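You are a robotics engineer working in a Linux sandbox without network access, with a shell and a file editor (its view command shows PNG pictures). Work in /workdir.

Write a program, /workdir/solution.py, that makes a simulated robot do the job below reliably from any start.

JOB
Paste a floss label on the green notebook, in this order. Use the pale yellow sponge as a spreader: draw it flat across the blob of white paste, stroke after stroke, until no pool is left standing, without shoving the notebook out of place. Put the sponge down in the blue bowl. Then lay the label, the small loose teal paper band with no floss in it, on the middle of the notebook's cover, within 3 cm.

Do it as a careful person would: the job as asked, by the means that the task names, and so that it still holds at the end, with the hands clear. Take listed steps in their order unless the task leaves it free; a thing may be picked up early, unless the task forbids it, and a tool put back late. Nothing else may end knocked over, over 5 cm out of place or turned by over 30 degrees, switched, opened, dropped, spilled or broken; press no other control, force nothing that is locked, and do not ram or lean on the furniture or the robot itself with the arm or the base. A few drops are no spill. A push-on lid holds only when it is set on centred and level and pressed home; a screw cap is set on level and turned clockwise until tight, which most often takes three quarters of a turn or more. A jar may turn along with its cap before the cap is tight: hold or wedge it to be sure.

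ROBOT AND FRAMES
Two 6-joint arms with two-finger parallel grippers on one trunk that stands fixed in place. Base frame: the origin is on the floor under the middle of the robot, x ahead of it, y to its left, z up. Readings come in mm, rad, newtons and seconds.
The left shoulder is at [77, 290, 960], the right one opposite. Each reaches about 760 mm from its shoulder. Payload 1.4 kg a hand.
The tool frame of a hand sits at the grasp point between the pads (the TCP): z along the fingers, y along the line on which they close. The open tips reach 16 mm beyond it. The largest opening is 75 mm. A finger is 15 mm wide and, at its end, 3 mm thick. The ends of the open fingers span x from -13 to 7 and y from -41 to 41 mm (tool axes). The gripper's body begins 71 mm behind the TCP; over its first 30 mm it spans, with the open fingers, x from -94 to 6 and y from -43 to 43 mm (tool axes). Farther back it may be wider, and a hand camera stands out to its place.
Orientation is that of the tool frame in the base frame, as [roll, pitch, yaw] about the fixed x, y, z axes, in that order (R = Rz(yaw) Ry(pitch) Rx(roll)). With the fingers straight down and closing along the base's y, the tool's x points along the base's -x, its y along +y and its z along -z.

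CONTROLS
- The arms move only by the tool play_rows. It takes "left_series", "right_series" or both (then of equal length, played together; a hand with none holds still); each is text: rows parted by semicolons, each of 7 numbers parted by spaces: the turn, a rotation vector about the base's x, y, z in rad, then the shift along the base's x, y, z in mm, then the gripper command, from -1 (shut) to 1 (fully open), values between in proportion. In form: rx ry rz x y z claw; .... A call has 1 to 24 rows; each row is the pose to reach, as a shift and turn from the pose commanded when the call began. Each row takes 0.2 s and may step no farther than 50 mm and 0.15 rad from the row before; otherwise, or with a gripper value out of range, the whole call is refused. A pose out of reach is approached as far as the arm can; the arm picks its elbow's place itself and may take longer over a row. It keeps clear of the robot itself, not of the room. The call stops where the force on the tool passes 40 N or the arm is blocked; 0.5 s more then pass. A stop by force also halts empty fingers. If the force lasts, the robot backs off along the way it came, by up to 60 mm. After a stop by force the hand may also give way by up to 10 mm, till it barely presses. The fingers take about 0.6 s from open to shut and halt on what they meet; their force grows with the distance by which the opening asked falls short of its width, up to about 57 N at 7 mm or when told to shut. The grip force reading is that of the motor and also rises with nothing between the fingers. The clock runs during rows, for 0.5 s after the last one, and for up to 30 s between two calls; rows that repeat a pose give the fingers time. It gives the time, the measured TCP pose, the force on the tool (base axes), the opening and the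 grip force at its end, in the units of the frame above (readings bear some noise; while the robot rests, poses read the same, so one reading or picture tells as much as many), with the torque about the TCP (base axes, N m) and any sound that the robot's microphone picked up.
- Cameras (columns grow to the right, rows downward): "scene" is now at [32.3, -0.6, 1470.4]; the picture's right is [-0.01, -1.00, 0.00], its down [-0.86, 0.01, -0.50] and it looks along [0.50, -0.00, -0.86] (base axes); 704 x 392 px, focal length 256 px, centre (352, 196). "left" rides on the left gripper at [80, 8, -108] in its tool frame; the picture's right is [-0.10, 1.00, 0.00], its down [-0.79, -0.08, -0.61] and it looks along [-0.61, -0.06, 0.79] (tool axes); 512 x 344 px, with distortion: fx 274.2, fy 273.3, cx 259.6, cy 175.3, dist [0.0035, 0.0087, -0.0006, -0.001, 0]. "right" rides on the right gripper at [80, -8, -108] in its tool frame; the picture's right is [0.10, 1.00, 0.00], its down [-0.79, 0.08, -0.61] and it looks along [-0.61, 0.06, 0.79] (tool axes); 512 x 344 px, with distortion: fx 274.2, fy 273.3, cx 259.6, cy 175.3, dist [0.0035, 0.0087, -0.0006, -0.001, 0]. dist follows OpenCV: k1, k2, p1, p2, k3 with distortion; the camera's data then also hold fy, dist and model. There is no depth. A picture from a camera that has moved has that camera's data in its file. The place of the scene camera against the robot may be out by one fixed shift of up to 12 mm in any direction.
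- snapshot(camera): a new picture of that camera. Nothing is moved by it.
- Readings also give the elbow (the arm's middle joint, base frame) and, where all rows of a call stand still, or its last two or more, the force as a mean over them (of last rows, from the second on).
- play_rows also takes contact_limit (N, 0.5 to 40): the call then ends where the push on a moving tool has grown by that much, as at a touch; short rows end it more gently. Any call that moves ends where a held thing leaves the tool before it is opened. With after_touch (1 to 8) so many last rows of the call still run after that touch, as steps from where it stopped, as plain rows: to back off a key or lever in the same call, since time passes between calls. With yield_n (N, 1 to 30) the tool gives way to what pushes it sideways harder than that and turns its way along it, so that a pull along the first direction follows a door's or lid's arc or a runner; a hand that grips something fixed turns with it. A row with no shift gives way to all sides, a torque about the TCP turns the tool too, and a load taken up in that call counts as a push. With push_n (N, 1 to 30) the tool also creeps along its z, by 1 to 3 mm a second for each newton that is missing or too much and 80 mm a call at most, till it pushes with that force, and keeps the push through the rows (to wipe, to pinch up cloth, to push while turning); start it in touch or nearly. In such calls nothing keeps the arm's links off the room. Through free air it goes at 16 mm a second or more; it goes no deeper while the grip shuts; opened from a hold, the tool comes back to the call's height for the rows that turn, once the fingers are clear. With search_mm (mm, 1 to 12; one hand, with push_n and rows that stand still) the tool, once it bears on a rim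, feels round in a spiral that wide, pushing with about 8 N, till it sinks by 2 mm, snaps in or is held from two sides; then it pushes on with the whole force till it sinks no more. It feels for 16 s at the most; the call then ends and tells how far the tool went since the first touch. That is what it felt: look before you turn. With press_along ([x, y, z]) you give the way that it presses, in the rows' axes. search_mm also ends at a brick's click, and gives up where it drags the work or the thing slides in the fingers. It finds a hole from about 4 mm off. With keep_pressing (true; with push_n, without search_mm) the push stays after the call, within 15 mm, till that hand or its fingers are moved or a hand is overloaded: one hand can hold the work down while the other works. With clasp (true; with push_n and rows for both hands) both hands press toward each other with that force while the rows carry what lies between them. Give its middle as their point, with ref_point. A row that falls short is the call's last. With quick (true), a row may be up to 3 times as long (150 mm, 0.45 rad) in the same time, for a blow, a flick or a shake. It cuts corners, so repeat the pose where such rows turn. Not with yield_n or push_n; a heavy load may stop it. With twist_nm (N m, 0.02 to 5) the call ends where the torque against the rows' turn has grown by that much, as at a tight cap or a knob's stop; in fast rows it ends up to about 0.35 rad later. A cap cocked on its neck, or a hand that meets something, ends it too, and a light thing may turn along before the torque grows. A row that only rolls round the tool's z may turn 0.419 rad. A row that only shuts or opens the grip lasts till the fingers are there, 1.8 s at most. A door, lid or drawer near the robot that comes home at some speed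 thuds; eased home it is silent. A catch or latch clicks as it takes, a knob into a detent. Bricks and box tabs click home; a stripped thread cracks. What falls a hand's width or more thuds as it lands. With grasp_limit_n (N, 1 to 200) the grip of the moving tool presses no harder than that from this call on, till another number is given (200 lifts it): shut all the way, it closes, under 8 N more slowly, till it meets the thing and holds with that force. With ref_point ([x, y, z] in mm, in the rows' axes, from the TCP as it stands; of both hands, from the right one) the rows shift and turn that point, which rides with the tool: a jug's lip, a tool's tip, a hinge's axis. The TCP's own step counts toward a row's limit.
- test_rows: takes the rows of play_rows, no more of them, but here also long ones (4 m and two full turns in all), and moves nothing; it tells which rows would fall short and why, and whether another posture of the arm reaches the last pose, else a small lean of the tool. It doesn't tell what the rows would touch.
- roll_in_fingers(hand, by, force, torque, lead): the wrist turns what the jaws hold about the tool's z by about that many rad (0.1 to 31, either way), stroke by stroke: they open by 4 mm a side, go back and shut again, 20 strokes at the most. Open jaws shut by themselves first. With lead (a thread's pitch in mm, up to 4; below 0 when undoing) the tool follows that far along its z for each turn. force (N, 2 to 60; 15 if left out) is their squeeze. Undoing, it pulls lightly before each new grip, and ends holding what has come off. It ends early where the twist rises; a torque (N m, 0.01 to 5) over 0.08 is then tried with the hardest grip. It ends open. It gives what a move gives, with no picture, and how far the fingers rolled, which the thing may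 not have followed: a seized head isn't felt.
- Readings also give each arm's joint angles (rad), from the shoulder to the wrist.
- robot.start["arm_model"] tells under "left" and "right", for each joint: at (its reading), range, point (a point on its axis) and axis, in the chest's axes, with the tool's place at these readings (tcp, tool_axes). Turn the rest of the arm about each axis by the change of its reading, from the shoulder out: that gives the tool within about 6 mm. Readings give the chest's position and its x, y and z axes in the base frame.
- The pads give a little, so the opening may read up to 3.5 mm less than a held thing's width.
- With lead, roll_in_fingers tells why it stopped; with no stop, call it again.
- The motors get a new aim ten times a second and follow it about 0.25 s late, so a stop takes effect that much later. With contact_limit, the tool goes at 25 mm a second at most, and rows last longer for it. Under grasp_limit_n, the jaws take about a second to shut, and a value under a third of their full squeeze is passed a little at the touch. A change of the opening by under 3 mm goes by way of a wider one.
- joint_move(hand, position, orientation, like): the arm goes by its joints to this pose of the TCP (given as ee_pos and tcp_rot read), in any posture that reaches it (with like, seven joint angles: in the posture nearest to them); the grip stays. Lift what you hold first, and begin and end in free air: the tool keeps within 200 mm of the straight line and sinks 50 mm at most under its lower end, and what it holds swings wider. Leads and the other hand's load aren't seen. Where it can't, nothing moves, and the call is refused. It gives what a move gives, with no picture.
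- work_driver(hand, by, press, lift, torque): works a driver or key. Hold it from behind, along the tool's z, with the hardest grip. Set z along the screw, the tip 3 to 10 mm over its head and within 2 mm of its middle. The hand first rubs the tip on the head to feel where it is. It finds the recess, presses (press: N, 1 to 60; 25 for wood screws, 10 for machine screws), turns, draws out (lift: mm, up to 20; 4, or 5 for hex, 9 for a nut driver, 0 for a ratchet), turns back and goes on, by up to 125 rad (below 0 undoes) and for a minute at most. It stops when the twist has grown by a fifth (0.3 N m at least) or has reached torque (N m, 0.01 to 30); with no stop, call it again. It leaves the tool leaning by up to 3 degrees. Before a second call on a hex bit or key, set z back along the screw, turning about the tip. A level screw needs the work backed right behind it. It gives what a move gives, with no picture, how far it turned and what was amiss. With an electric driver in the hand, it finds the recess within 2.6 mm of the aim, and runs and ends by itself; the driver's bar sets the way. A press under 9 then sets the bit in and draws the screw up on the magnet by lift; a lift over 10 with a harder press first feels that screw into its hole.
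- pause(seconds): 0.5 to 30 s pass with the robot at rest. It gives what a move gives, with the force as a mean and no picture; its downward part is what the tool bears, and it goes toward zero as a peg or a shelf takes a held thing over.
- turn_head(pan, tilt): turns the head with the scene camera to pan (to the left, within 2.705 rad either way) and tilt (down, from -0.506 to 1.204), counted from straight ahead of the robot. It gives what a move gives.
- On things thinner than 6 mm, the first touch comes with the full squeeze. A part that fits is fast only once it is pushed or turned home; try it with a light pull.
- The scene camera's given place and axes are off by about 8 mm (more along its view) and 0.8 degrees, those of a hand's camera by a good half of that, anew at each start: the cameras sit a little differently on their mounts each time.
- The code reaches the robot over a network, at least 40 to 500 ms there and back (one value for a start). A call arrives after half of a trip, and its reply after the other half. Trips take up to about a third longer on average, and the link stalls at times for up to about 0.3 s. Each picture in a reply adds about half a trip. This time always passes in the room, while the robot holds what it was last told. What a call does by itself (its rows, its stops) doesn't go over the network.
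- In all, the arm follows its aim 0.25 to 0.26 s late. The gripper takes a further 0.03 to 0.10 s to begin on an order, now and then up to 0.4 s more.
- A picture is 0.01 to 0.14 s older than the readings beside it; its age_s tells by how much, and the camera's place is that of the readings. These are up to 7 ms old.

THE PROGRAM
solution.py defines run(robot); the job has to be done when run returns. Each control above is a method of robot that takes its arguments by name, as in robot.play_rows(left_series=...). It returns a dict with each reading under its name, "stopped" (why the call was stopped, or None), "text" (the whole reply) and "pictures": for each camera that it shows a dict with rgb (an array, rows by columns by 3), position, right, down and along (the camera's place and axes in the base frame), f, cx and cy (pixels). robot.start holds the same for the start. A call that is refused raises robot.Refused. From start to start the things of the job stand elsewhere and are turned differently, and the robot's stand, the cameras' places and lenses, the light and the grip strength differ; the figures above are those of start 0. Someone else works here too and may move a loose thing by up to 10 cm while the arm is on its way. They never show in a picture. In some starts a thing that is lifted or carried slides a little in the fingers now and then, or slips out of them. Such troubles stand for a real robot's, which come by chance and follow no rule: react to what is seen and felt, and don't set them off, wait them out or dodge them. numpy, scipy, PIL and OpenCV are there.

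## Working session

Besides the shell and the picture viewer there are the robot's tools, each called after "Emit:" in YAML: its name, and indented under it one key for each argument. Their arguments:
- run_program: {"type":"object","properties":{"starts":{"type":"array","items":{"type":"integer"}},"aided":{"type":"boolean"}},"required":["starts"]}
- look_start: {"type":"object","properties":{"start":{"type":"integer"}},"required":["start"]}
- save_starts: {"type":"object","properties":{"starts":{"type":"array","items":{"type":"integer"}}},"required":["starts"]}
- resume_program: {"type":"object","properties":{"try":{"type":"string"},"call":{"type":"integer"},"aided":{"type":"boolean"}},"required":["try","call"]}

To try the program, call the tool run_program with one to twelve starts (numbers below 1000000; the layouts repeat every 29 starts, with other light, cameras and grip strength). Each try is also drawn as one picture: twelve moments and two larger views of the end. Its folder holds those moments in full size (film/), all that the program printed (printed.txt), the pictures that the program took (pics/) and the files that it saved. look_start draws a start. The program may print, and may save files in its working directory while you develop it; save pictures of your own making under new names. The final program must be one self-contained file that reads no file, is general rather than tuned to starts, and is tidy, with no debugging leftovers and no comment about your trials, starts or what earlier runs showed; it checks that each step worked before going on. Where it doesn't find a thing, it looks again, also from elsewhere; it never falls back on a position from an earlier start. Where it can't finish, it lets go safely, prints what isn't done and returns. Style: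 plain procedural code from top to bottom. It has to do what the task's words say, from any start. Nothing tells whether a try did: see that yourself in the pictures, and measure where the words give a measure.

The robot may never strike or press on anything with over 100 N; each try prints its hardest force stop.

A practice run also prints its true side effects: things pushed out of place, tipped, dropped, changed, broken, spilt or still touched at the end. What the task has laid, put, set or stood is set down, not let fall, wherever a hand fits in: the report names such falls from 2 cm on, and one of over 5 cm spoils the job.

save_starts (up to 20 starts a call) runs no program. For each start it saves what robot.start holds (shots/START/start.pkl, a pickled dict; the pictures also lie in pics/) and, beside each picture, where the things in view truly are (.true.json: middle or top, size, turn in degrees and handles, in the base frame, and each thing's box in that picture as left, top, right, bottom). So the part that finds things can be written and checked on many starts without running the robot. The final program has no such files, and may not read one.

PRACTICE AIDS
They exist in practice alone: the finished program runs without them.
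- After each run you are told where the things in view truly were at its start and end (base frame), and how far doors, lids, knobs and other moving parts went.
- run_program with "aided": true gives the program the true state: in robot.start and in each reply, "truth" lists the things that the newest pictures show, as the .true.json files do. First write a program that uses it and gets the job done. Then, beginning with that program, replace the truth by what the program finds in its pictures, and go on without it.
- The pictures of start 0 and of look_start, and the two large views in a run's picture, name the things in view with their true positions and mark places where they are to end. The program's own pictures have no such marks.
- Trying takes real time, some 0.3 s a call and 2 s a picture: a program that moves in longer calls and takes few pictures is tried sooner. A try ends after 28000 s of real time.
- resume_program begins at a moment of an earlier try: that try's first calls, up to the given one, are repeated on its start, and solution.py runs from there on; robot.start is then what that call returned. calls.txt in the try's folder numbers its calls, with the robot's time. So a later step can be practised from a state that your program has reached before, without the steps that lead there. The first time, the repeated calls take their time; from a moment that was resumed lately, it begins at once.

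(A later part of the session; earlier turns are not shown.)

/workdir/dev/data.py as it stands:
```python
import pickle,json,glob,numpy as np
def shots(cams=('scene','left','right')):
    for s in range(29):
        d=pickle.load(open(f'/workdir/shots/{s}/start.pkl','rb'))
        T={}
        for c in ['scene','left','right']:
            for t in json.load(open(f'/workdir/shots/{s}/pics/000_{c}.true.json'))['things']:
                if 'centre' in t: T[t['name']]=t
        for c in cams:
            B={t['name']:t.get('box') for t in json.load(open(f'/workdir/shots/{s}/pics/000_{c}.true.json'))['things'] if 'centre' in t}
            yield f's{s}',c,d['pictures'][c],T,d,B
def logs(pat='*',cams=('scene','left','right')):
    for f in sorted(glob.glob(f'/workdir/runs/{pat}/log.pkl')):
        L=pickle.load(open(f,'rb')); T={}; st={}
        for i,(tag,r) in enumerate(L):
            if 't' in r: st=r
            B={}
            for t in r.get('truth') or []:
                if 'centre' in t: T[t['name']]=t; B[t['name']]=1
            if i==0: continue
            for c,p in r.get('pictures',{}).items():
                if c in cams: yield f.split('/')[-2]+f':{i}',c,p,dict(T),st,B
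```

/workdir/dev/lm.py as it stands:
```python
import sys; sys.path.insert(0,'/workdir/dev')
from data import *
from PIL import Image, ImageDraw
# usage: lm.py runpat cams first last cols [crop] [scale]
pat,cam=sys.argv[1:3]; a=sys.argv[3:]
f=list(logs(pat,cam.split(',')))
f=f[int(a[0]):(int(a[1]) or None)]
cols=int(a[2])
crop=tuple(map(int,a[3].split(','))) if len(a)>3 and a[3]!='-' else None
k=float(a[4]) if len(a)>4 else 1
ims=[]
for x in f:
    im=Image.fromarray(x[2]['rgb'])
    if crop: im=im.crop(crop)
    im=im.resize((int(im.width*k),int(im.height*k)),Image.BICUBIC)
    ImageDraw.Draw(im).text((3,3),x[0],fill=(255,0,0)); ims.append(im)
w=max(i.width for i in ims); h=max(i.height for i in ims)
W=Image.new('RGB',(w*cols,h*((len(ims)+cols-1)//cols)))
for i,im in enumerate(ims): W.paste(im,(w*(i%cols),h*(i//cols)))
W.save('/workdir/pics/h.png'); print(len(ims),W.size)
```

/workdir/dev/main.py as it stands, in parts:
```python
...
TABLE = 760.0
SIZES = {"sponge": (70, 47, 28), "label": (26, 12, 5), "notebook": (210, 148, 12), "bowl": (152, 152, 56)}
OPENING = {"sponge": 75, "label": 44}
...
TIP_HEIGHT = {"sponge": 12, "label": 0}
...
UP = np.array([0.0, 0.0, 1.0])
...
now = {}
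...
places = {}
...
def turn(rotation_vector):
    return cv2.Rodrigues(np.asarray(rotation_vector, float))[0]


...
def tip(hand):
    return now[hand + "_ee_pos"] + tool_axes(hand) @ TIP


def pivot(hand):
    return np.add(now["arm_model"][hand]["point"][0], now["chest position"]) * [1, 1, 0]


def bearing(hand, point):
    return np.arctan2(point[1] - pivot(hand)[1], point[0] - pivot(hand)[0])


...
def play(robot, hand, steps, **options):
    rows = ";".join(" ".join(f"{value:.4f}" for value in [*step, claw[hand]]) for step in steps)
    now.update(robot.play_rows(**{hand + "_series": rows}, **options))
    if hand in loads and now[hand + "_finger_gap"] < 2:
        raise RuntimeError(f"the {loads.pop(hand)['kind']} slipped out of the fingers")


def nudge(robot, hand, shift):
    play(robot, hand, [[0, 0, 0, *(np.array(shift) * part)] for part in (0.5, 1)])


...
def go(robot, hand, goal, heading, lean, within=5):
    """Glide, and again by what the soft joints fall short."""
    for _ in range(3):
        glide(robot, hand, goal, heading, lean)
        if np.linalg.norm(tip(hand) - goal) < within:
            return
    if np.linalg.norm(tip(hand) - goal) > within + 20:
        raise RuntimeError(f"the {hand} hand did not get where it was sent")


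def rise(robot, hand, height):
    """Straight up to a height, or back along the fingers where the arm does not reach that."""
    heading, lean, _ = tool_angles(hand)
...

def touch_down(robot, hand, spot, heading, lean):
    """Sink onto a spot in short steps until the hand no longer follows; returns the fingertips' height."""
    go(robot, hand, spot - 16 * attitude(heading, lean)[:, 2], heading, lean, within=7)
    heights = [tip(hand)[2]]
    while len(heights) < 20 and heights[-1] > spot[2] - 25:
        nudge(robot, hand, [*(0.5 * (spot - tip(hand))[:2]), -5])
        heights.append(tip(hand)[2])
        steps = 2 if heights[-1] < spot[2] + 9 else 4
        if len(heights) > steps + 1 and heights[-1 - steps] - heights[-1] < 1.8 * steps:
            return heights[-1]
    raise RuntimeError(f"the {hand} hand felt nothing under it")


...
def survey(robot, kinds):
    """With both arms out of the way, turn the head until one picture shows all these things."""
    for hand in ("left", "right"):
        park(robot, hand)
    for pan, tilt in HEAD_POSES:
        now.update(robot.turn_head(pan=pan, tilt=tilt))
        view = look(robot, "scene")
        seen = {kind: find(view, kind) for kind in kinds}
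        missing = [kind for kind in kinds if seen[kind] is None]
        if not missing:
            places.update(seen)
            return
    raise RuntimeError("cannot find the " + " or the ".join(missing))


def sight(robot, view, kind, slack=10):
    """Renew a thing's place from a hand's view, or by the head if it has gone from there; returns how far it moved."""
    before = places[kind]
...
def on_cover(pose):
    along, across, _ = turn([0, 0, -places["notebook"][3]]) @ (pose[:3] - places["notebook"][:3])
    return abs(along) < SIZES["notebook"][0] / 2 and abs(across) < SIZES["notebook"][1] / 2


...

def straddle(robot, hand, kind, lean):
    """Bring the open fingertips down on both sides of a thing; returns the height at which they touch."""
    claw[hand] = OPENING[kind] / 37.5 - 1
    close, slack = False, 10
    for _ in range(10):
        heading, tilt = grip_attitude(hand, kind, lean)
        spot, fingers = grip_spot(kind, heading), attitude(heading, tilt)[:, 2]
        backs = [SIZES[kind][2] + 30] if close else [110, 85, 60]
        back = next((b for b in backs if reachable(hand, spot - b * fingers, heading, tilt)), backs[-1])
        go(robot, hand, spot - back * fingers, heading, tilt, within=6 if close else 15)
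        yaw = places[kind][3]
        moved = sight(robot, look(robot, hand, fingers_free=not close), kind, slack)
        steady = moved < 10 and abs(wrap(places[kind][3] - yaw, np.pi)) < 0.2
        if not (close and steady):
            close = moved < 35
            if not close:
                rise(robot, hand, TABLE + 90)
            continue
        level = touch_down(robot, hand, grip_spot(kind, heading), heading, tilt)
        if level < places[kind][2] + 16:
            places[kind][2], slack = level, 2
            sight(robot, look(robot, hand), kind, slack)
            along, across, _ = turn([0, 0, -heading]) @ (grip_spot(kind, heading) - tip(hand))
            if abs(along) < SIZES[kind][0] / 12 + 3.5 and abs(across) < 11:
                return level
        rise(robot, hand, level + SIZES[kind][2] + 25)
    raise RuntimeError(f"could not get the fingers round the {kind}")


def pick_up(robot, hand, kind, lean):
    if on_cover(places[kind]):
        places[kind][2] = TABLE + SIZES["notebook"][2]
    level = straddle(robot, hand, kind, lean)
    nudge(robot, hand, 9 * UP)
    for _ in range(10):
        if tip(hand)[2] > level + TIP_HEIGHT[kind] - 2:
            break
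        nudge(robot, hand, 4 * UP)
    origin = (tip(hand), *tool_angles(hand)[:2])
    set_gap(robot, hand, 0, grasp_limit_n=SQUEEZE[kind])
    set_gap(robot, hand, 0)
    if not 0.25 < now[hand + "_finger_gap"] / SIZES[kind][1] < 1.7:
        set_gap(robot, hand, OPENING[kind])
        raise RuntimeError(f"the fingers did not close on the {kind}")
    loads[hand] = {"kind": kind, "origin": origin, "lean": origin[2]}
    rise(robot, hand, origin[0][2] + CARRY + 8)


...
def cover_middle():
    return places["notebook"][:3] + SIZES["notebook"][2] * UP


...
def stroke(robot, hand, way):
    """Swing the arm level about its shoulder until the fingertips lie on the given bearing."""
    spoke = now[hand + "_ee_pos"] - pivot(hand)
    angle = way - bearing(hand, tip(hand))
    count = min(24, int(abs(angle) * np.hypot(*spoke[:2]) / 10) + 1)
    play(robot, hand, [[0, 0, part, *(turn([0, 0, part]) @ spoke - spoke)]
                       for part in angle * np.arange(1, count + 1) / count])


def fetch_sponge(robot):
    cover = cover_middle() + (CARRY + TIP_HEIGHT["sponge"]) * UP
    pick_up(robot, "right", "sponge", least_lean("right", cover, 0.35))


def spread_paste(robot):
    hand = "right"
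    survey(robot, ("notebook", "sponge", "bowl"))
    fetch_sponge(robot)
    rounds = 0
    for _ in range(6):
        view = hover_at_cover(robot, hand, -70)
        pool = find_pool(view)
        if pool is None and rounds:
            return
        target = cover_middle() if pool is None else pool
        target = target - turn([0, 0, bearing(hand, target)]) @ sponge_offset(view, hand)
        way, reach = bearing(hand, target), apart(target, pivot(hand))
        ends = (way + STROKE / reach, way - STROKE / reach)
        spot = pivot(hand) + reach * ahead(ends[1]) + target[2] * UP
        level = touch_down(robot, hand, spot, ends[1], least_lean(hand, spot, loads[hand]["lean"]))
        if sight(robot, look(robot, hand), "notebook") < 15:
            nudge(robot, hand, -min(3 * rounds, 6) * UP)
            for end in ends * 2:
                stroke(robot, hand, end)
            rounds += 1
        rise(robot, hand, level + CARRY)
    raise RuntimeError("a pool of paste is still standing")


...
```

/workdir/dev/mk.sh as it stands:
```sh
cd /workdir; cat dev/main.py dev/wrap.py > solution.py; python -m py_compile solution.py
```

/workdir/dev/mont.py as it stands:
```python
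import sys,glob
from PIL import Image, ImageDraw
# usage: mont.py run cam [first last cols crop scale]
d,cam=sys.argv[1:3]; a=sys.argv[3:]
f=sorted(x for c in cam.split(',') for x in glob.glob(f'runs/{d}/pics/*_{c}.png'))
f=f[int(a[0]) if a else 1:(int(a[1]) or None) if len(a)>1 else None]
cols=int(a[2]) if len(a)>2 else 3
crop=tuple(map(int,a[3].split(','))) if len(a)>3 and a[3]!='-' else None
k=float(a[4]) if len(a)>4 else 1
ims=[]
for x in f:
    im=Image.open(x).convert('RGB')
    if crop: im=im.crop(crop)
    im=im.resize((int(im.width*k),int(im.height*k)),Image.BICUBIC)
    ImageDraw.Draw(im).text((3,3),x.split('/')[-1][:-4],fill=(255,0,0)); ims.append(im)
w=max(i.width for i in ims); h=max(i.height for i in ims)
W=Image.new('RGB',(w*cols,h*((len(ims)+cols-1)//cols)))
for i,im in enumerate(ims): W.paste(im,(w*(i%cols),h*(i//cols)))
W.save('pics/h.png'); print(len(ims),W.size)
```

View /workdir/runs/010_start1/film.png

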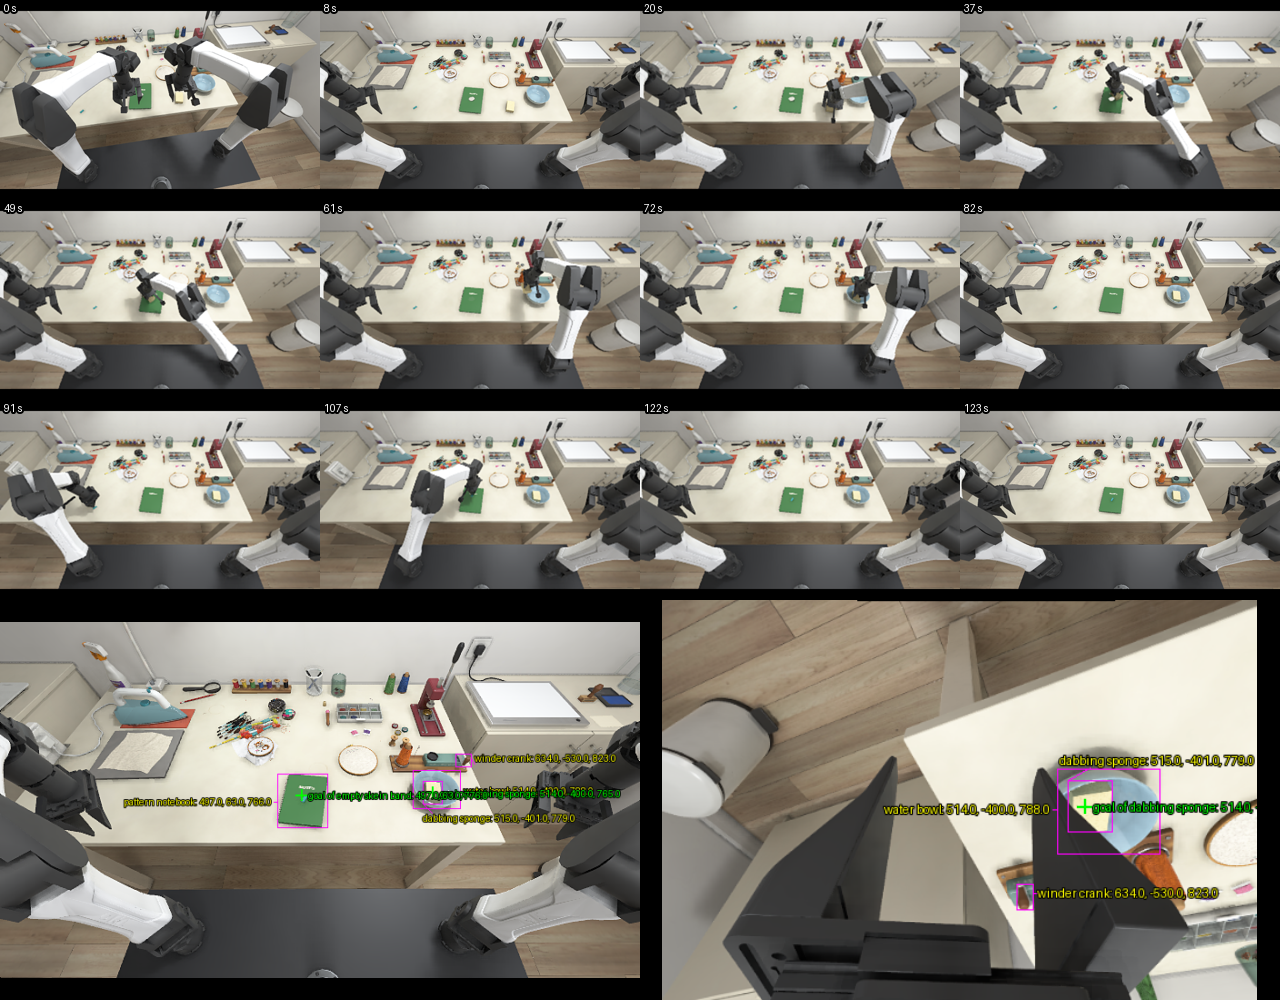

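```bash
cd /workdir; cut -c1-150 runs/010_start1/out.txt | sed 's/touch_down/td/g; s/spread_paste/sp/g; s/straddle/st/; s/  */ /g'; python dev/lm.py 010_start1 left,right 0 0 4 - 0.75
```

```text
 1 t4 l go<park<survey [247.8 479.7 994. ] [29. 0. 0.] Fz 1.6 g 74.9 0.0 
 2 t7 r go<park<survey [ 247.3 -482.1 993.1] [-29. -0. -0.] Fz 2.0 g 75.1 0.1 
 3 turn_head {'pan': 0.0, 'tilt': 1.0} survey<sp
 4 snapshot {'camera': 'scene'} look<survey<sp
 find notebook [497. 57.1 757.9 173.6 -0.2 0.2] m [1.0] true [497.0, 63.0, 766.0] -97.0
 find sponge [ 434.9 -200.2 759.3 169.1 0.1 0.1] m [0.99, 0.04] true [432.0, -203.0, 774.0] None
 find bowl [ 514.5 -392. 758.2 27.5 0.2 0.1] m [0.98] true [514.0, -400.0, 788.0] -155.0
 grip_attitude [349.1 22.1]
 5 t12 r go<st<pick_up [ 391.6 -187.8 868.3] [-11. -22. 1.] Fz 2.7 g 75.1 0.1 
 6 snapshot {'camera': 'right'} look<st<pick_up<fetch_sponge<sprea
 locate_camera [[-3.0, 0.0, 2.7]]
 find sponge [ 424.8 -204.2 757.5 166.2 0.9 3.3] m [0.92, 0.05] true [432.0, -203.0, 774.0] None
 grip_attitude [346.2 22.1]
 7 t14 r go<st<pick_up [ 398.9 -196.5 810.9] [-14. -22. 0.] Fz 2.4 g 75.1 0.0 
 8 snapshot {'camera': 'right'} look<st<pick_up<fetch_sponge<sprea
 find sponge [ 425.3 -205.6 758.5 166. 0.7 3.3] m [0.98, 0.02, 0.02] true [432.0, -203.0, 774.0] None
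 9 t16 r go<td<st [ 414.3 -205.3 771.1] [-14. -22. -0.] Fz 2.7 g 75.1 0.0 
 10 t17 r nudge<td<st<pick_up [ 416.1 -206.7 765. ] [-14. -22. -1.] Fz 0.8 g 75.1 0.0 
 11 t18 r nudge<td<st<pick_up [ 419.5 -206.5 759.9] [-14. -22. -1.] Fz 1.7 g 75.1 0.1 
 12 t19 r nudge<td<st<pick_up [ 421. -205.3 757. ] [-14. -22. -1.] Fz 1.9 g 75.1 0.0 
 13 t20 r nudge<td<st<pick_up [ 421.4 -205.6 756.5] [-14. -22. -1.] Fz 5.8 g 75.0 0.1 
 14 snapshot {'camera': 'right'} look<st<pick_up<fetch_sponge<sprea
 find sponge [ 426.9 -204.5 757.3 166.3 0.5 4. ] m [0.97, 0.01, 0.03] true [432.0, -203.0, 774.0] None
 15 t22 r nudge<pick_up<fetch_sponge<sp [ 421.4 -205.5 757. ] [-14. -22. -1.] Fz 0.5 g 75.1 0.0 
 16 t23 r nudge<pick_up<fetch_sponge<sp [ 423.3 -205. 759.3] [-14. -22. -1.] Fz -1.2 g 75.1 0.1 
 17 t24 r nudge<pick_up<fetch_sponge<sp [ 420.8 -205.5 759.8] [-14. -21. -1.] Fz -2.9 g 75.1 0.1 
 18 t25 r nudge<pick_up<fetch_sponge<sp [ 421.7 -205.6 763.4] [-14. -21. -1.] Fz -2.8 g 75.1 0.0 
 19 t26 r nudge<pick_up<fetch_sponge<sp [ 421. -205.7 767. ] [-14. -21. -1.] Fz -3.1 g 75.1 0.0 
 20 t30 r set_gap<pick_up<fetch_sponge<spread_past [ 423. -204.6 770.7] [-14. -21. -1.] Fz -0.2 g 34.2 3.3 
 21 t31 r set_gap<pick_up<fetch_sponge<spread_past [ 423.1 -204.6 770.8] [-14. -21. -1.] Fz -0.8 g 34.2 3.1 
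 22 t32 r go<rise<pick_up [ 422.2 -205.3 807.1] [-14. -21. -0.] Fz -2.7 g 34.2 3.1 
 23 t34 r go<hover_at_cover<sp [545.7 3.2 828.6] [ 31. -25. 0.] Fz -0.8 g 34.2 3.0 
 24 t35 r go<hover_at_cover<sp [541.8 3.2 816.8] [ 32. -23. 0.] Fz 1.8 g 34.2 2.8 
 25 snapshot {'camera': 'right'} look<hover_at_cover<sp
 find notebook [495.9 59.4 757.8 171.5 0.1 1.6] m [0.98] true [497.0, 63.0, 766.0] -97.0
 find_pool [497.5 64.4 769.8]
 find sponge [545.7 5. 802.7 212.8 -0.1 -0.3] m [0.93, 0.02] true [550.0, 10.0, 818.0] None
 sponge_offset [ 4.3 -0.5 -14.1]
 26 t37 r go<td<sp [513.4 22.8 793.6] [ 36. -21. 0.] Fz -1.1 g 34.2 2.9 
 27 t38 r nudge<td<sp [518.7 27.1 793.2] [ 36. -21. 0.] Fz 0.8 g 34.2 2.7 
 28 t39 r nudge<td<sp [518.3 26.8 789.8] [ 36. -21. 0.] Fz 0.5 g 34.2 3.1 
 29 t40 r nudge<td<sp [518.8 26.6 786.6] [ 36. -21. 0.] Fz 1.3 g 34.2 3.7 
 30 t41 r nudge<td<sp [520.1 26.7 784.7] [ 36. -21. 0.] Fz 2.5 g 34.2 3.2 
 31 t42 r nudge<td<sp [520.5 27. 783.5] [ 36. -21. 0.] Fz 3.8 g 34.3 3.9 
 32 snapshot {'camera': 'right'} look<sp
 find notebook [493.3 55.4 758.5 171.6 0. 1.4] m [0.93] true [497.0, 63.0, 766.0] -97.0
 33 t43 r nudge<sp [520.5 27. 783.5] [ 36. -21. 0.] Fz 2.7 g 34.3 3.6 
 34 t46 r stroke<sp [484.6 86.4 781.6] [ 44. -23. -3.] Fz 3.5 g 34.3 3.9 
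 35 t48 r stroke<sp [507.6 59.7 782. ] [ 39. -23. 2.] Fz 2.4 g 34.3 4.0 
 36 t49 r stroke<sp [492.7 76.1 781. ] [ 43. -23. -2.] Fz 2.1 g 34.3 3.3 
 37 t51 r stroke<sp [504.2 61.7 780. ] [ 39. -23. 2.] Fz 2.7 g 34.3 4.3 
 38 t52 r go<rise<sp [501.1 40.7 799.8] [ 38. -20. -2.] Fz -1.7 g 34.6 3.2 
 39 t53 r go<rise<sp [510.1 56. 819.2] [ 38. -23. -0.] Fz -0.2 g 34.6 2.8 
 40 t54 r go<rise<sp [502.4 61.6 815.7] [ 39. -23. -0.] Fz -0.4 g 34.6 2.6 
 41 t55 r go<hover_at_cover<sp [536.7 3.2 818. ] [ 32. -23. 0.] Fz -0.9 g 34.6 2.7 
 42 snapshot {'camera': 'right'} look<hover_at_cover<sp
 find notebook [497.1 56.7 758.1 171.6 0.2 1.6] m [0.99] true [497.0, 63.0, 766.0] -97.0
 find_pool None
 43 t57 r go<rise<stow_sponge [538.5 4.5 860.7] [ 32. -24. 0.] Fz 1.0 g 34.6 3.0 
 44 t58 r go<rise<stow_sponge [537.4 3.4 856.9] [ 32. -24. 0.] Fz 1.5 g 34.6 3.0 
 45 t61 r go<stow_sponge [ 530.2 -314.7 844.4] [ -2. -20. -0.] Fz -1.2 g 34.6 2.9 
 46 t62 r go<stow_sponge [ 529.2 -313.1 853.2] [ -2. -21. 0.] Fz 0.0 g 34.6 3.1 
 47 snapshot {'camera': 'right'} look<stow_sponge
 find bowl [ 508.6 -398.9 754.7 0.2 0.5 0.1] m [0.99] true [514.0, -400.0, 788.0] -155.0
 48 t63 r go<stow_sponge [ 507.5 -398.6 852.4] [-13. -21. 0.] Fz -0.1 g 34.6 3.2 
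 49 snapshot {'camera': 'right'} look<stow_sponge
 find bowl [ 510.1 -398.5 755.8 80.9 0.7 1.3] m [0.97] true [514.0, -400.0, 788.0] -155.0
 find sponge [ 514.9 -400.7 836.6 169.2 -0.1 0.5] m [0.95, 0.01, 0.04] true [517.0, -401.0, 854.0] None
 sponge_offset [ 7.7 -0.4 -15.9]
 50 t66 r go<td<set_down [ 501. -397. 805.3] [-12. -23. 0.] Fz 1.9 g 34.6 3.1 
 51 t66 r go<td<set_down [ 496.2 -394.8 792.2] [-12. -21. -0.] Fz 0.4 g 34.6 3.5 
 52 t67 r nudge<td<set_down<stow_sponge [ 493.4 -394. 784. ] [-12. -20. 0.] Fz 0.7 g 34.6 3.2 
 53 t68 r nudge<td<set_down<stow_sponge [ 499.1 -395.6 779.3] [-12. -20. -0.] Fz 1.8 g 34.6 3.0 
 54 t69 r nudge<td<set_down<stow_sponge [ 500.6 -395.8 776.4] [-12. -20. -0.] Fz 1.2 g 34.6 2.9 
 55 t70 r nudge<td<set_down<stow_sponge [ 501.6 -395.8 774.6] [-12. -21. 0.] Fz 2.2 g 34.6 3.2 
 56 t71 r nudge<td<set_down<stow_sponge [ 503.8 -396.9 772.2] [-12. -21. -0.] Fz 4.8 g 34.6 3.1 
 57 t72 r nudge<td<set_down<stow_sponge [ 505.9 -396.7 770.2] [-12. -21. -0.] Fz 5.5 g 34.6 3.4 
 58 t73 r nudge<td<set_down<stow_sponge [ 507.5 -397.3 769. ] [-12. -22. 0.] Fz 5.0 g 34.3 3.9 
 59 t74 r nudge<set_down<stow_sponge [ 507.1 -396.9 769.2] [-12. -21. -0.] Fz 2.2 g 34.3 4.2 
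 60 t76 r set_gap<set_down<stow_sponge [ 507. -397. 768.8] [-12. -21. -0.] Fz 1.3 g 62.5 0.1 
 61 t77 r go<rise<set_down [ 500.5 -395.1 818.6] [-12. -20. -0.] Fz -3.4 g 62.5 0.0 
 62 t77 r go<rise<set_down [ 506.8 -396.2 830. ] [-12. -21. -0.] Fz -3.0 g 62.5 0.0 
 63 t78 r go<rise<park [ 507.8 -398.2 857.8] [-12. -21. 0.] Fz -1.3 g 62.5 0.1 
 64 t81 r go<park<survey [ 248.1 -477.4 998.1] [-29. -0. 1.] Fz -1.7 g 62.5 0.1 
 65 turn_head {'pan': 0.0, 'tilt': 1.0} survey<sponge_in_bowl<stow_sponge
 66 snapshot {'camera': 'scene'} look<survey<sponge_in_bowl<stow_sponge
 find notebook [497. 57.1 757.9 173.6 -0.1 0.2] m [0.99] true [497.0, 63.0, 766.0] -97.0
 find sponge [ 523.4 -399. 758. 171.3 0.2 0.5] m [0.96, 0.06] true [515.0, -401.0, 779.0] None
 find bowl [ 514.8 -393.1 757.8 56.9 -0. 0.8] m [0.82] true [514.0, -400.0, 788.0] -155.0
 67 turn_head {'pan': 0.0, 'tilt': 1.0} survey<label_on_middle<lay_label
 68 snapshot {'camera': 'scene'} look<survey<label_on_middle<lay_label
 find notebook [497. 57.1 757.9 173.5 -0.1 0.1] m [1.0] true [497.0, 63.0, 766.0] -97.0
 find label [435.8 441.9 759.8 134.4 -0. 0. ] m [0.69] true [432.0, 453.0, 763.0] 115.0
 grip_attitude [314.4 17.2]
 69 t89 l go<st<pick_up [405.3 468.1 867.9] [-45. -17. -0.] Fz -0.9 g 44.0 0.0 
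 70 snapshot {'camera': 'left'} look<st<pick_up<lay_label
 locate_camera [[4.8, 8.2, -1.8]]
 find label [437.2 442.7 757.9 129.3 0.1 0. ] m [0.95] true [432.0, 453.0, 763.0] 115.0
 grip_attitude [309.3 17.2]
 71 t91 l go<st<pick_up [433.3 455.1 794.5] [-51. -17. 0.] Fz 2.4 g 44.0 0.0 
 72 snapshot {'camera': 'left'} look<st<pick_up<lay_label
 find label [437.6 445.7 755.4 129.3 -0.2 -0.1] m [0.97] true [432.0, 453.0, 763.0] 115.0
 73 t92 l go<td<st [432.4 452.3 768.2] [-51. -17. -0.] Fz 1.6 g 44.0 0.1 
 74 t93 l nudge<td<st<pick_up [433.9 449.9 764. ] [-51. -17. -0.] Fz 1.3 g 44.0 0.0 
 75 t94 l nudge<td<st<pick_up [435.6 448.7 759.3] [-51. -17. -0.] Fz 2.8 g 44.0 0.0 
 76 t95 l nudge<td<st<pick_up [435.5 448.7 759.1] [-51. -17. -0.] Fz 4.7 g 44.0 0.3 
 77 t96 l nudge<td<st<pick_up [435.4 448.9 758.9] [-51. -17. -0.] Fz 5.9 g 44.0 0.4 
 78 snapshot {'camera': 'left'} look<st<pick_up<lay_label
 find label [435.3 451.1 758.6 130.2 -0.1 0.2] m [0.94] true [432.0, 453.0, 763.0] 115.0
 79 t97 l nudge<pick_up<lay_label [435.5 448.8 759.2] [-51. -17. -0.] Fz 3.0 g 44.0 0.0 
 80 t100 l set_gap<pick_up<lay_label [433.1 446. 759.2] [-51. -17. -1.] Fz 3.0 g 11.8 4.5 
 81 t102 l set_gap<pick_up<lay_label [433.2 446. 759.2] [-51. -17. -1.] Fz 2.1 g 11.8 4.1 
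 82 t102 l go<rise<pick_up [431.1 444.9 789.9] [-51. -17. -1.] Fz -2.6 g 11.8 4.0 
 83 t103 l go<rise<pick_up [433.9 446. 802.6] [-51. -17. 0.] Fz -2.8 g 11.8 3.9 
 84 t107 l go<hover_at_cover<lay_label [499.5 57.5 816.4] [-29. -18. 1.] Fz 0.1 g 11.8 4.2 
 85 t108 l go<hover_at_cover<lay_label [499.7 57. 810.1] [-29. -18. 0.] Fz 2.1 g 11.8 4.4 
 86 snapshot {'camera': 'left'} look<hover_at_cover<lay_label
 find notebook [496.1 62.6 755.8 169.8 0. 1.4] m [0.96] true [497.0, 63.0, 766.0] -97.0
 87 t109 l go<td<set_down [487.4 65.5 778.9] [-29. -17. 0.] Fz -0.3 g 11.8 4.5 
 88 t110 l nudge<td<set_down<lay_label [486. 66.3 772.6] [-29. -16. 0.] Fz 1.0 g 11.8 4.0 
 89 t111 l nudge<td<set_down<lay_label [490.2 64. 772.3] [-29. -16. 0.] Fz 2.9 g 11.8 4.2 
 90 t112 l nudge<td<set_down<lay_label [490.6 64.2 772.1] [-29. -16. 0.] Fz 4.2 g 11.8 3.4 
 91 t113 l nudge<set_down<lay_label [493.8 62.6 775. ] [-29. -17. 0.] Fz 1.1 g 11.8 4.0 
 92 t114 l set_gap<set_down<lay_label [494.6 63.7 774.9] [-29. -17. -0.] Fz 1.2 g 30.3 0.0 
 93 t115 l go<rise<set_down [489.9 66.7 794. ] [-29. -15. 0.] Fz -2.8 g 30.3 0.0 
 94 t116 l go<rise<set_down [496.2 61.4 815.2] [-29. -17. 0.] Fz -1.3 g 30.3 0.0 
 95 t117 l go<rise<park [496.7 63.2 853.6] [-29. -17. 0.] Fz -2.1 g 30.3 0.0 
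 96 t122 l go<park<survey [ 252.9 479.5 1002.6] [29. -1. -0.] Fz 2.0 g 30.3 0.1 
 97 turn_head {'pan': 0.0, 'tilt': 1.0} survey<label_on_middle<lay_label
 98 snapshot {'camera': 'scene'} look<survey<label_on_middle<lay_label
 find notebook [496.9 57.2 757.9 173.6 -0. 0.2] m [0.99] true [497.0, 63.0, 766.0] -97.0
 find label [500. 56.7 759.8 167.4 -0. 0.1] m [0.85] true [490.0, 59.0, 776.0] 135.0
12 (1536, 774)
```

View /workdir/pics/h.png

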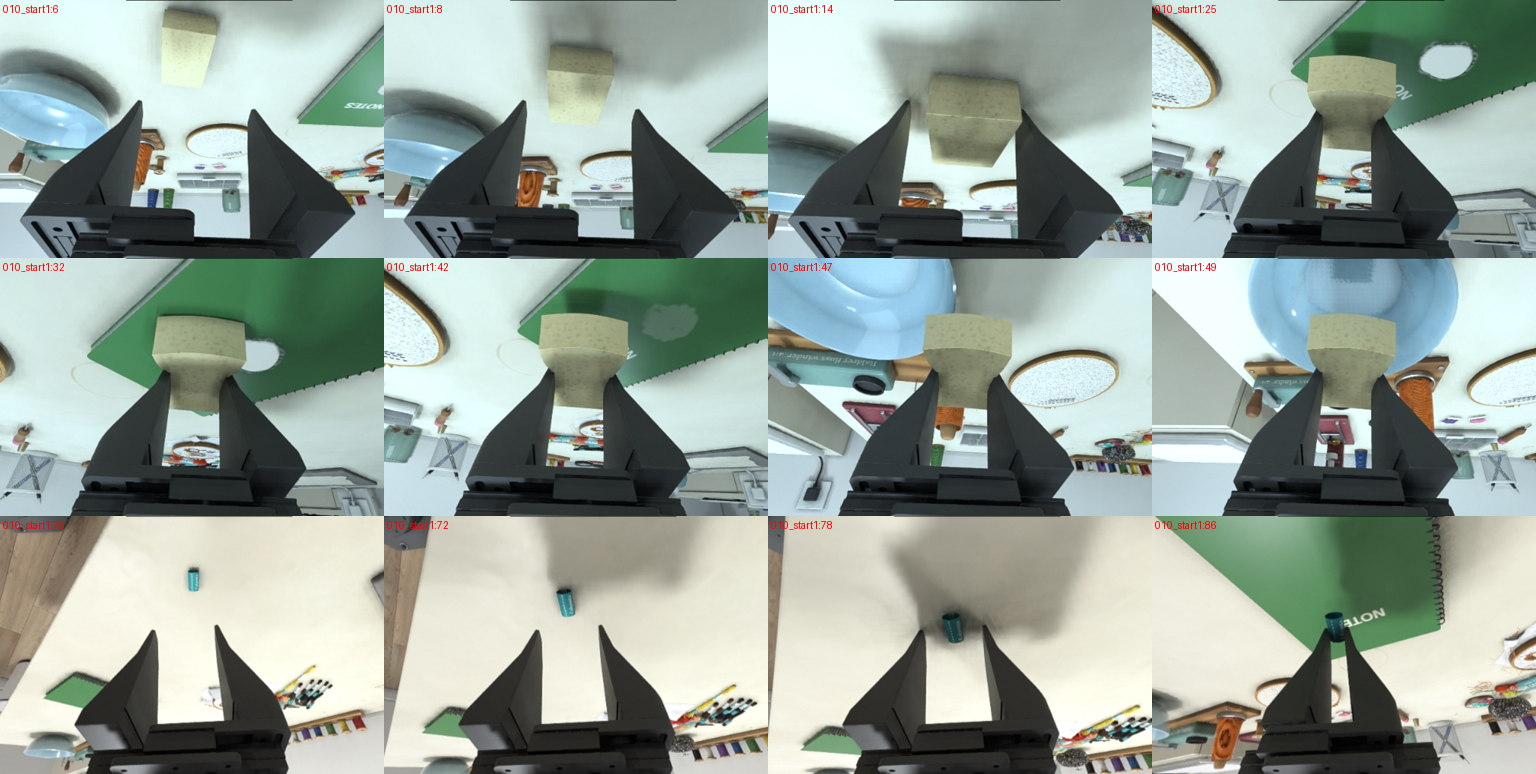

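```bash
cd /workdir; cat > dev/o.sh <<'E'
cut -c1-150 /workdir/runs/$1/out.txt | sed 's/touch_down/td/g; s/spread_paste/sp/g; s/straddle/st/; s/<fetch_sponge[<a-z_]*//; s/hover_at_cover/hov/; s/  */ /g; s/snapshot {.camera.: /snap /'
E
sh dev/o.sh 010_start0 | grep -v 'go<park\|turn_head\|snap' | sed -n '18,75p'
```

```text
 find sponge [ 479.1 -148.6 762.5 6.5 -5.4 1.5] m [0.93, 0.01] true [485.0, -141.0, 774.0] None
 16 t26 r nudge<pick_up [ 477. -146. 760.4] [ 16. -32. -0.] Fz 3.1 g 75.0 0.0 
 17 t28 r nudge<pick_up [ 476.8 -145.7 760.9] [ 16. -32. -0.] Fz 0.6 g 75.1 0.1 
 18 t29 r nudge<pick_up [ 476.9 -145.9 761.4] [ 16. -32. -0.] Fz -0.9 g 75.1 0.1 
 19 t30 r nudge<pick_up [ 476.1 -146.2 762.2] [ 16. -32. -0.] Fz -2.4 g 75.1 0.0 
 20 t31 r nudge<pick_up [ 475.5 -146.3 766.5] [ 16. -31. -0.] Fz -3.3 g 75.1 0.0 
 21 t33 r nudge<pick_up [ 475.7 -145.1 770.3] [ 16. -32. -0.] Fz -1.9 g 75.1 0.0 
 22 t37 r set_gap<pick_up [ 478.3 -144. 774. ] [ 16. -32. 0.] Fz 0.2 g 35.5 3.4 
 23 t38 r set_gap<pick_up [ 478.3 -144. 774. ] [ 16. -32. 0.] Fz 0.6 g 35.5 3.1 
 24 t40 r go<rise<pick_up [ 476.4 -145.8 809.8] [ 16. -32. 0.] Fz -5.0 g 35.5 3.0 
 25 t42 r go<hov<sp [594.5 8.7 831. ] [ 30. -35. 0.] Fz -1.2 g 35.5 3.5 
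 26 t43 r go<hov<sp [588.8 13.1 817.6] [ 31. -33. -0.] Fz 0.2 g 35.5 3.3 
 find notebook [547. 55.2 760.4 90.5 0.2 0.3] m [0.79] true [540.0, 50.0, 766.0] 0.0
 find_pool [544.2 58.6 772.4]
 find sponge [592.5 15.2 804.6 31.2 -0.1 -1.3] m [0.95, 0.01] true [596.0, 13.0, 815.0] None
 sponge_offset [ 4.2 -0.1 -13. ]
 28 t46 r go<td<sp [560.8 14.3 790.8] [ 32. -31. -0.] Fz -0.5 g 35.5 2.9 
 29 t48 r go<td<sp [554.4 14.1 791.7] [ 33. -30. -0.] Fz -0.7 g 35.5 3.7 
 30 t49 r go<td<sp [555.6 15.5 795.6] [ 33. -31. -0.] Fz -4.2 g 35.5 3.2 
 31 t50 r nudge<td<sp [566.2 22.4 811.4] [ 33. -33. 0.] Fz 0.2 g 35.5 3.0 
 32 t51 r nudge<td<sp [566. 21.8 808.8] [ 32. -33. -0.] Fz 1.6 g 35.5 3.3 
 33 t53 r nudge<td<sp [565.3 20.8 802.5] [ 33. -33. 0.] Fz 1.7 g 35.5 3.1 
 34 t54 r nudge<td<sp [565.2 19.3 798.1] [ 32. -33. 0.] Fz 1.3 g 35.5 3.1 
 35 t55 r nudge<td<sp [565.5 21. 794.5] [ 33. -33. 0.] Fz 1.9 g 35.5 3.0 
 36 t56 r nudge<td<sp [566.2 21.9 790.2] [ 32. -33. 0.] Fz 0.6 g 35.5 3.3 
 37 t58 r nudge<td<sp [568.2 21.3 787.1] [ 32. -34. 0.] Fz 3.0 g 35.3 3.6 
 38 t59 r nudge<td<sp [569. 21.6 784.8] [ 32. -34. -0.] Fz 3.4 g 35.3 3.7 
 39 t60 r nudge<td<sp [569.7 22.2 782.6] [ 32. -35. 0.] Fz 4.8 g 35.2 3.5 
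 40 t62 r nudge<td<sp [570.4 23.3 781.6] [ 32. -35. 0.] Fz 4.3 g 35.2 4.2 
 find notebook [543.7 54.9 761.1 88.9 -0.6 -0.1] m [0.92] true [540.0, 50.0, 766.0] 0.0
 42 t64 r nudge<sp [570.6 23.3 781.5] [ 32. -35. 0.] Fz 4.6 g 35.2 4.4 
 43 t67 r stroke<sp [533.1 81.9 784.5] [ 40. -37. -3.] Fz 3.4 g 35.5 3.5 
 44 t69 r stroke<sp [549.2 60.8 781. ] [ 35. -37. 3.] Fz 3.5 g 35.3 4.1 
 45 t71 r stroke<sp [541.4 71.5 782.5] [ 38. -38. -0.] Fz 1.8 g 35.3 3.4 
 46 t73 r stroke<sp [555.3 51.3 781.2] [ 34. -37. 3.] Fz 2.9 g 35.3 3.7 
 47 t74 r go<rise<sp [548.9 27.4 788. ] [ 34. -33. -2.] Fz 0.1 g 35.3 3.8 
 48 t76 r go<rise<sp [555. 38.5 811. ] [ 33. -35. -1.] Fz -0.9 g 35.3 2.8 
 49 t77 r go<rise<sp [555.1 51.3 817.7] [ 34. -37. -0.] Fz -2.0 g 35.3 4.1 
 50 t78 r go<hov<sp [585.4 2.9 832.4] [ 29. -33. 0.] Fz -0.5 g 35.3 3.9 
 51 t80 r go<hov<sp [586.4 1.4 825.6] [ 30. -33. -0.] Fz 1.8 g 35.3 3.2 
 find notebook [548. 52. 760.4 90.2 0.1 0.2] m [0.83] true [540.0, 50.0, 766.0] 0.0
 find_pool None
 53 t82 r go<rise<stow_sponge [584.7 -0. 844.9] [ 30. -32. 0.] Fz -0.6 g 35.3 2.9 
 54 t83 r go<rise<stow_sponge [586.8 0.6 850. ] [ 30. -32. -0.] Fz -1.6 g 35.3 3.3 
 55 t86 r go<stow_sponge [ 568.4 -273.2 850.4] [ 3. -28. -0.] Fz 0.3 g 35.3 3.4 
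 find bowl [ 559.2 -369.4 762.3 50.4 -1.3 -0.2] m [0.99] true [563.0, -369.0, 788.0] 86.0
 57 t89 r go<stow_sponge [ 561.2 -368.1 853.6] [ -8. -29. 0.] Fz -0.9 g 35.3 3.5 
 find bowl [ 562.2 -371.5 759.2 89.9 -1.3 -0.2] m [0.98] true [563.0, -369.0, 788.0] 86.0
 find sponge [ 562.6 -366. 841.5 176.5 1. 5.7] m [0.92, 0.01, 0.03] true [568.0, -369.0, 854.0] None
 sponge_offset [ 1.1 2.3 -12.1]
 59 t92 r go<td<set_down [ 555.9 -370.8 804.7] [ -8. -30. 0.] Fz 2.1 g 35.3 3.5 
 60 t93 r go<td<set_down [ 549.3 -372.3 786.7] [ -8. -28. -0.] Fz 0.6 g 35.3 2.8 
 61 t95 r nudge<td<set_down<stow_sponge [ 554.5 -373. 782.5] [ -8. -28. -0.] Fz 0.5 g 35.3 3.3 
 62 t96 r nudge<td<set_down<stow_sponge [ 556.1 -373.5 778.2] [ -8. -28. -0.] Fz 1.5 g 35.4 2.9 
 63 t97 r nudge<td<set_down<stow_sponge [ 559.9 -374. 776.4] [ -8. -28. 0.] Fz 2.3 g 35.4 3.7 
 64 t98 r nudge<td<set_down<stow_sponge [ 561.6 -374.6 774.2] [ -8. -28. -0.] Fz 5.1 g 35.4 3.6 
 65 t100 r nudge<td<set_down<stow_sponge [ 563.5 -374.3 772.5] [ -8. -29. -0.] Fz 4.4 g 35.4 4.0 
 66 t101 r nudge<td<set_down<stow_sponge [ 565. -374.7 771.5] [ -8. -29. -0.] Fz 5.3 g 35.4 3.8 
```

```bash
cd /workdir; sed -n '40,46p' runs/010_start1/calls.txt | cut -c1-120; cat > solution.py <<'E'
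def run(robot):
    robot.play_rows(right_series="0 0 0 0 0 0 -1")
    for i in range(8):
        robot.snapshot(camera="right")
        r = robot.pause(seconds=10)
E
python - <<'E'
import pickle,numpy as np
L=pickle.load(open('runs/010_start0/log.pkl','rb'))
for i in list(range(24,50)):
    r=L[i][1]
    if 'right_joint angles' in r: print(i,r['right_joint angles'])
E
```

```text
40 54.2 s play_rows
41 55.4 s play_rows
42 55.4 s snapshot
43 56.9 s play_rows
44 57.6 s play_rows
45 60.8 s play_rows
46 61.5 s play_rows
24 [0.363, 0.483, 0.0, 1.913, 0.197, 1.611, 0.068]
25 [0.524, 1.143, 0.0, 0.665, 0.726, 1.573, 0.005]
26 [0.536, 1.166, 0.0, 0.665, 0.728, 1.574, -0.002]
28 [0.56, 1.084, 0.0, 0.918, 0.593, 1.571, -0.003]
29 [0.565, 1.068, 0.0, 0.939, 0.602, 1.569, -0.003]
30 [0.567, 1.065, 0.0, 0.932, 0.604, 1.571, -0.002]
31 [0.567, 1.072, 0.0, 0.873, 0.618, 1.571, -0.002]
32 [0.567, 1.072, 0.0, 0.88, 0.611, 1.571, -0.002]
33 [0.565, 1.077, 0.0, 0.895, 0.597, 1.571, -0.002]
34 [0.564, 1.079, 0.0, 0.909, 0.581, 1.571, -0.002]
35 [0.565, 1.082, 0.0, 0.918, 0.565, 1.571, -0.002]
36 [0.565, 1.089, 0.0, 0.923, 0.548, 1.571, -0.002]
37 [0.564, 1.089, 0.0, 0.941, 0.524, 1.571, -0.002]
38 [0.564, 1.089, 0.0, 0.953, 0.504, 1.571, -0.002]
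39 [0.564, 1.082, 0.0, 0.979, 0.471, 1.571, -0.002]
40 [0.565, 1.077, 0.0, 0.998, 0.447, 1.571, -0.002]
42 [0.564, 1.077, 0.0, 0.998, 0.447, 1.571, -0.002]
43 [0.691, 1.068, 0.0, 1.014, 0.417, 1.609, -0.012]
44 [0.618, 1.065, 0.0, 1.038, 0.386, 1.513, 0.0]
45 [0.658, 1.059, 0.0, 1.045, 0.382, 1.573, -0.003]
46 [0.6, 1.058, 0.0, 1.054, 0.377, 1.518, 0.005]
47 [0.602, 1.03, 0.0, 1.045, 0.485, 1.611, 0.012]
48 [0.607, 1.018, 0.0, 0.993, 0.513, 1.604, 0.019]
49 [0.62, 1.014, 0.0, 0.984, 0.494, 1.587, 0.021]
```

Emit:
resume_program:
  try: "010_start1"
  call: 41

```text
start 1: the program ran to its end; ended at 141 s after 17 calls; force stops 0; side effects: sponge is still touched; picture: runs/011_start1/film.png
truly, at the start (base frame, mm): dabbing sponge middle [432.0, -203.0, 774.0]; water bowl top [514.0, -400.0, 765.0], turned -155.0 degrees; empty skein band middle [432.0, 453.0, 763.0], turned 115.0 degrees; pattern notebook middle [497.0, 63.0, 766.0], turned -97.0 degrees; water bowl middle [514.0, -400.0, 788.0], turned -155.0 degrees; floss cone middle [665.0, -320.0, 824.0], turned -90.0 degrees
truly, at the end (base frame, mm): dabbing sponge middle [546.0, 12.0, 826.0]; empty skein band middle [432.0, 453.0, 763.0], turned 115.0 degrees; pattern notebook middle [497.0, 63.0, 766.0], turned -97.0 degrees; practice hoop middle [690.0, -148.0, 765.0], turned -70.0 degrees; tiger embroidery hoop middle [764.0, 251.0, 767.0], turned -90.0 degrees; floss cone middle [665.0, -320.0, 824.0], turned -90.0 degrees; linen cloth middle [736.0, 284.0, 764.0]; floss bobbin middle [850.0, -150.0, 763.0], turned -65.0 degrees; floss bobbin middle [855.0, -205.0, 763.0], turned -105.0 degrees; hoop thumb screw middle [821.0, 275.0, 769.0], turned to -0.0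 degrees (shut -360.0, open 360.0); empty spool middle [780.0, -305.0, 780.0], turned -90.0 degrees; water bowl middle [514.0, -400.0, 788.0], turned -155.0 degrees; flame floss skein middle [856.0, 259.0, 768.0], turned -90.0 degrees; punch needle middle [929.0, -34.0, 769.0], turned -90.0 degrees; empty spool middle [765.0, -350.0, 780.0], turned -90.0 degrees; floss skein middle [870.0, 272.0, 768.0], turned -90.0 degrees
truly, parts that move: winder crank turns from 0 (shut) to 360 (open) degrees: 0 at the start, 0 to 0 on the way, 0 at the end; hoop thumb screw turns from -360 (shut) to 360 (open) degrees: -0 at the start, -0 to -0 on the way, -0 at the end
```

```bash
cd /workdir; python dev/mont.py 011_start1 right 0 0 4 260,0,512,170 1.4
```

```text
8 (1408, 474)
```

View /workdir/pics/h.png

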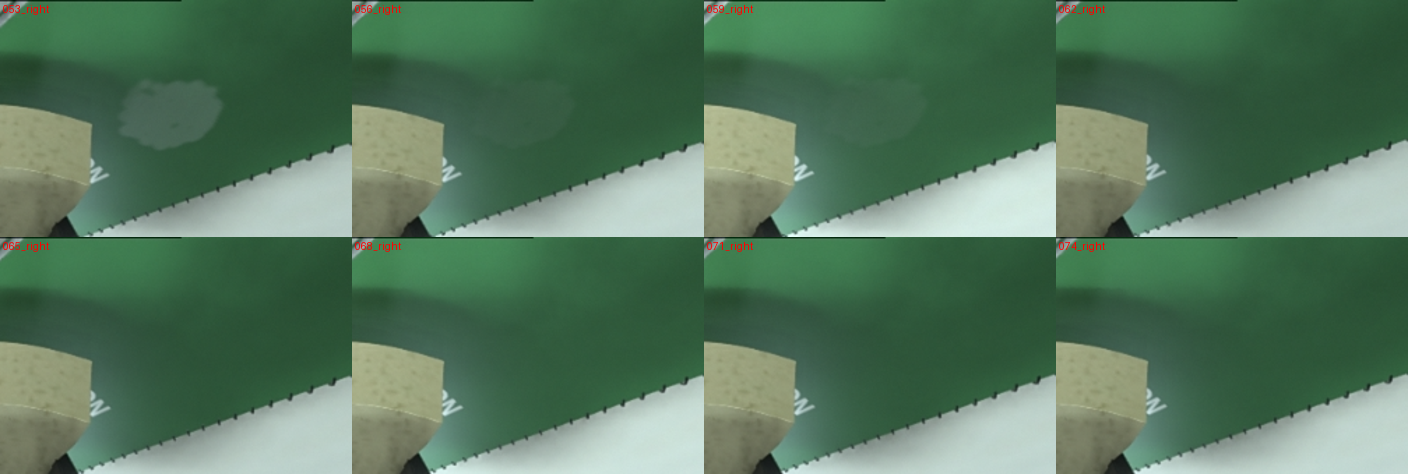

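```bash
cd /workdir; python - <<'E'
s=open('dev/main.py').read()
def rep(a,b):
    global s
    assert s.count(a)==1,(a,s.count(a)); s=s.replace(a,b)
rep('''    spoke = now[hand + "_ee_pos"] - pivot(hand)
    angle = way - bearing(hand, tip(hand))
    count = min(24, int(abs(angle) * np.hypot(*spoke[:2]) / 10) + 1)
    play(robot, hand, [[0, 0, part, *(turn([0, 0, part]) @ spoke - spoke)]
                       for part in angle * np.arange(1, count + 1) / count])
''','''    for _ in range(3):
        spoke = now[hand + "_ee_pos"] - pivot(hand)
        angle = way - bearing(hand, tip(hand))
        length = abs(angle) * np.hypot(*spoke[:2])
        if length < 8:
            return
        count = min(24, int(length / 10) + 1)
        play(robot, hand, [[0, 0, part, *(turn([0, 0, part]) @ spoke - spoke)]
                           for part in angle * np.arange(1, count + 1) / count])
''')
rep('''    if on_cover(places[kind]):
        places[kind][2] = TABLE + SIZES["notebook"][2]
''','')
rep('''            places.update(seen)
            return
''','''            places.update(seen)
            for kind in kinds:
                if kind in OPENING and on_cover(places[kind]):
                    places[kind][2] = cover_middle()[2]
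                    sight(robot, view, kind, slack=2)
            return
''')
rep("level + TIP_HEIGHT[kind] - 2:","level + TIP_HEIGHT[kind] - 5:")
rep('''            nudge(robot, hand, -min(3 * rounds, 6) * UP)
''','''            if rounds:
                nudge(robot, hand, -5 * UP)
''')
open('dev/main.py','w').write(s)
E
sh dev/mk.sh
```

```text
(no output)
```

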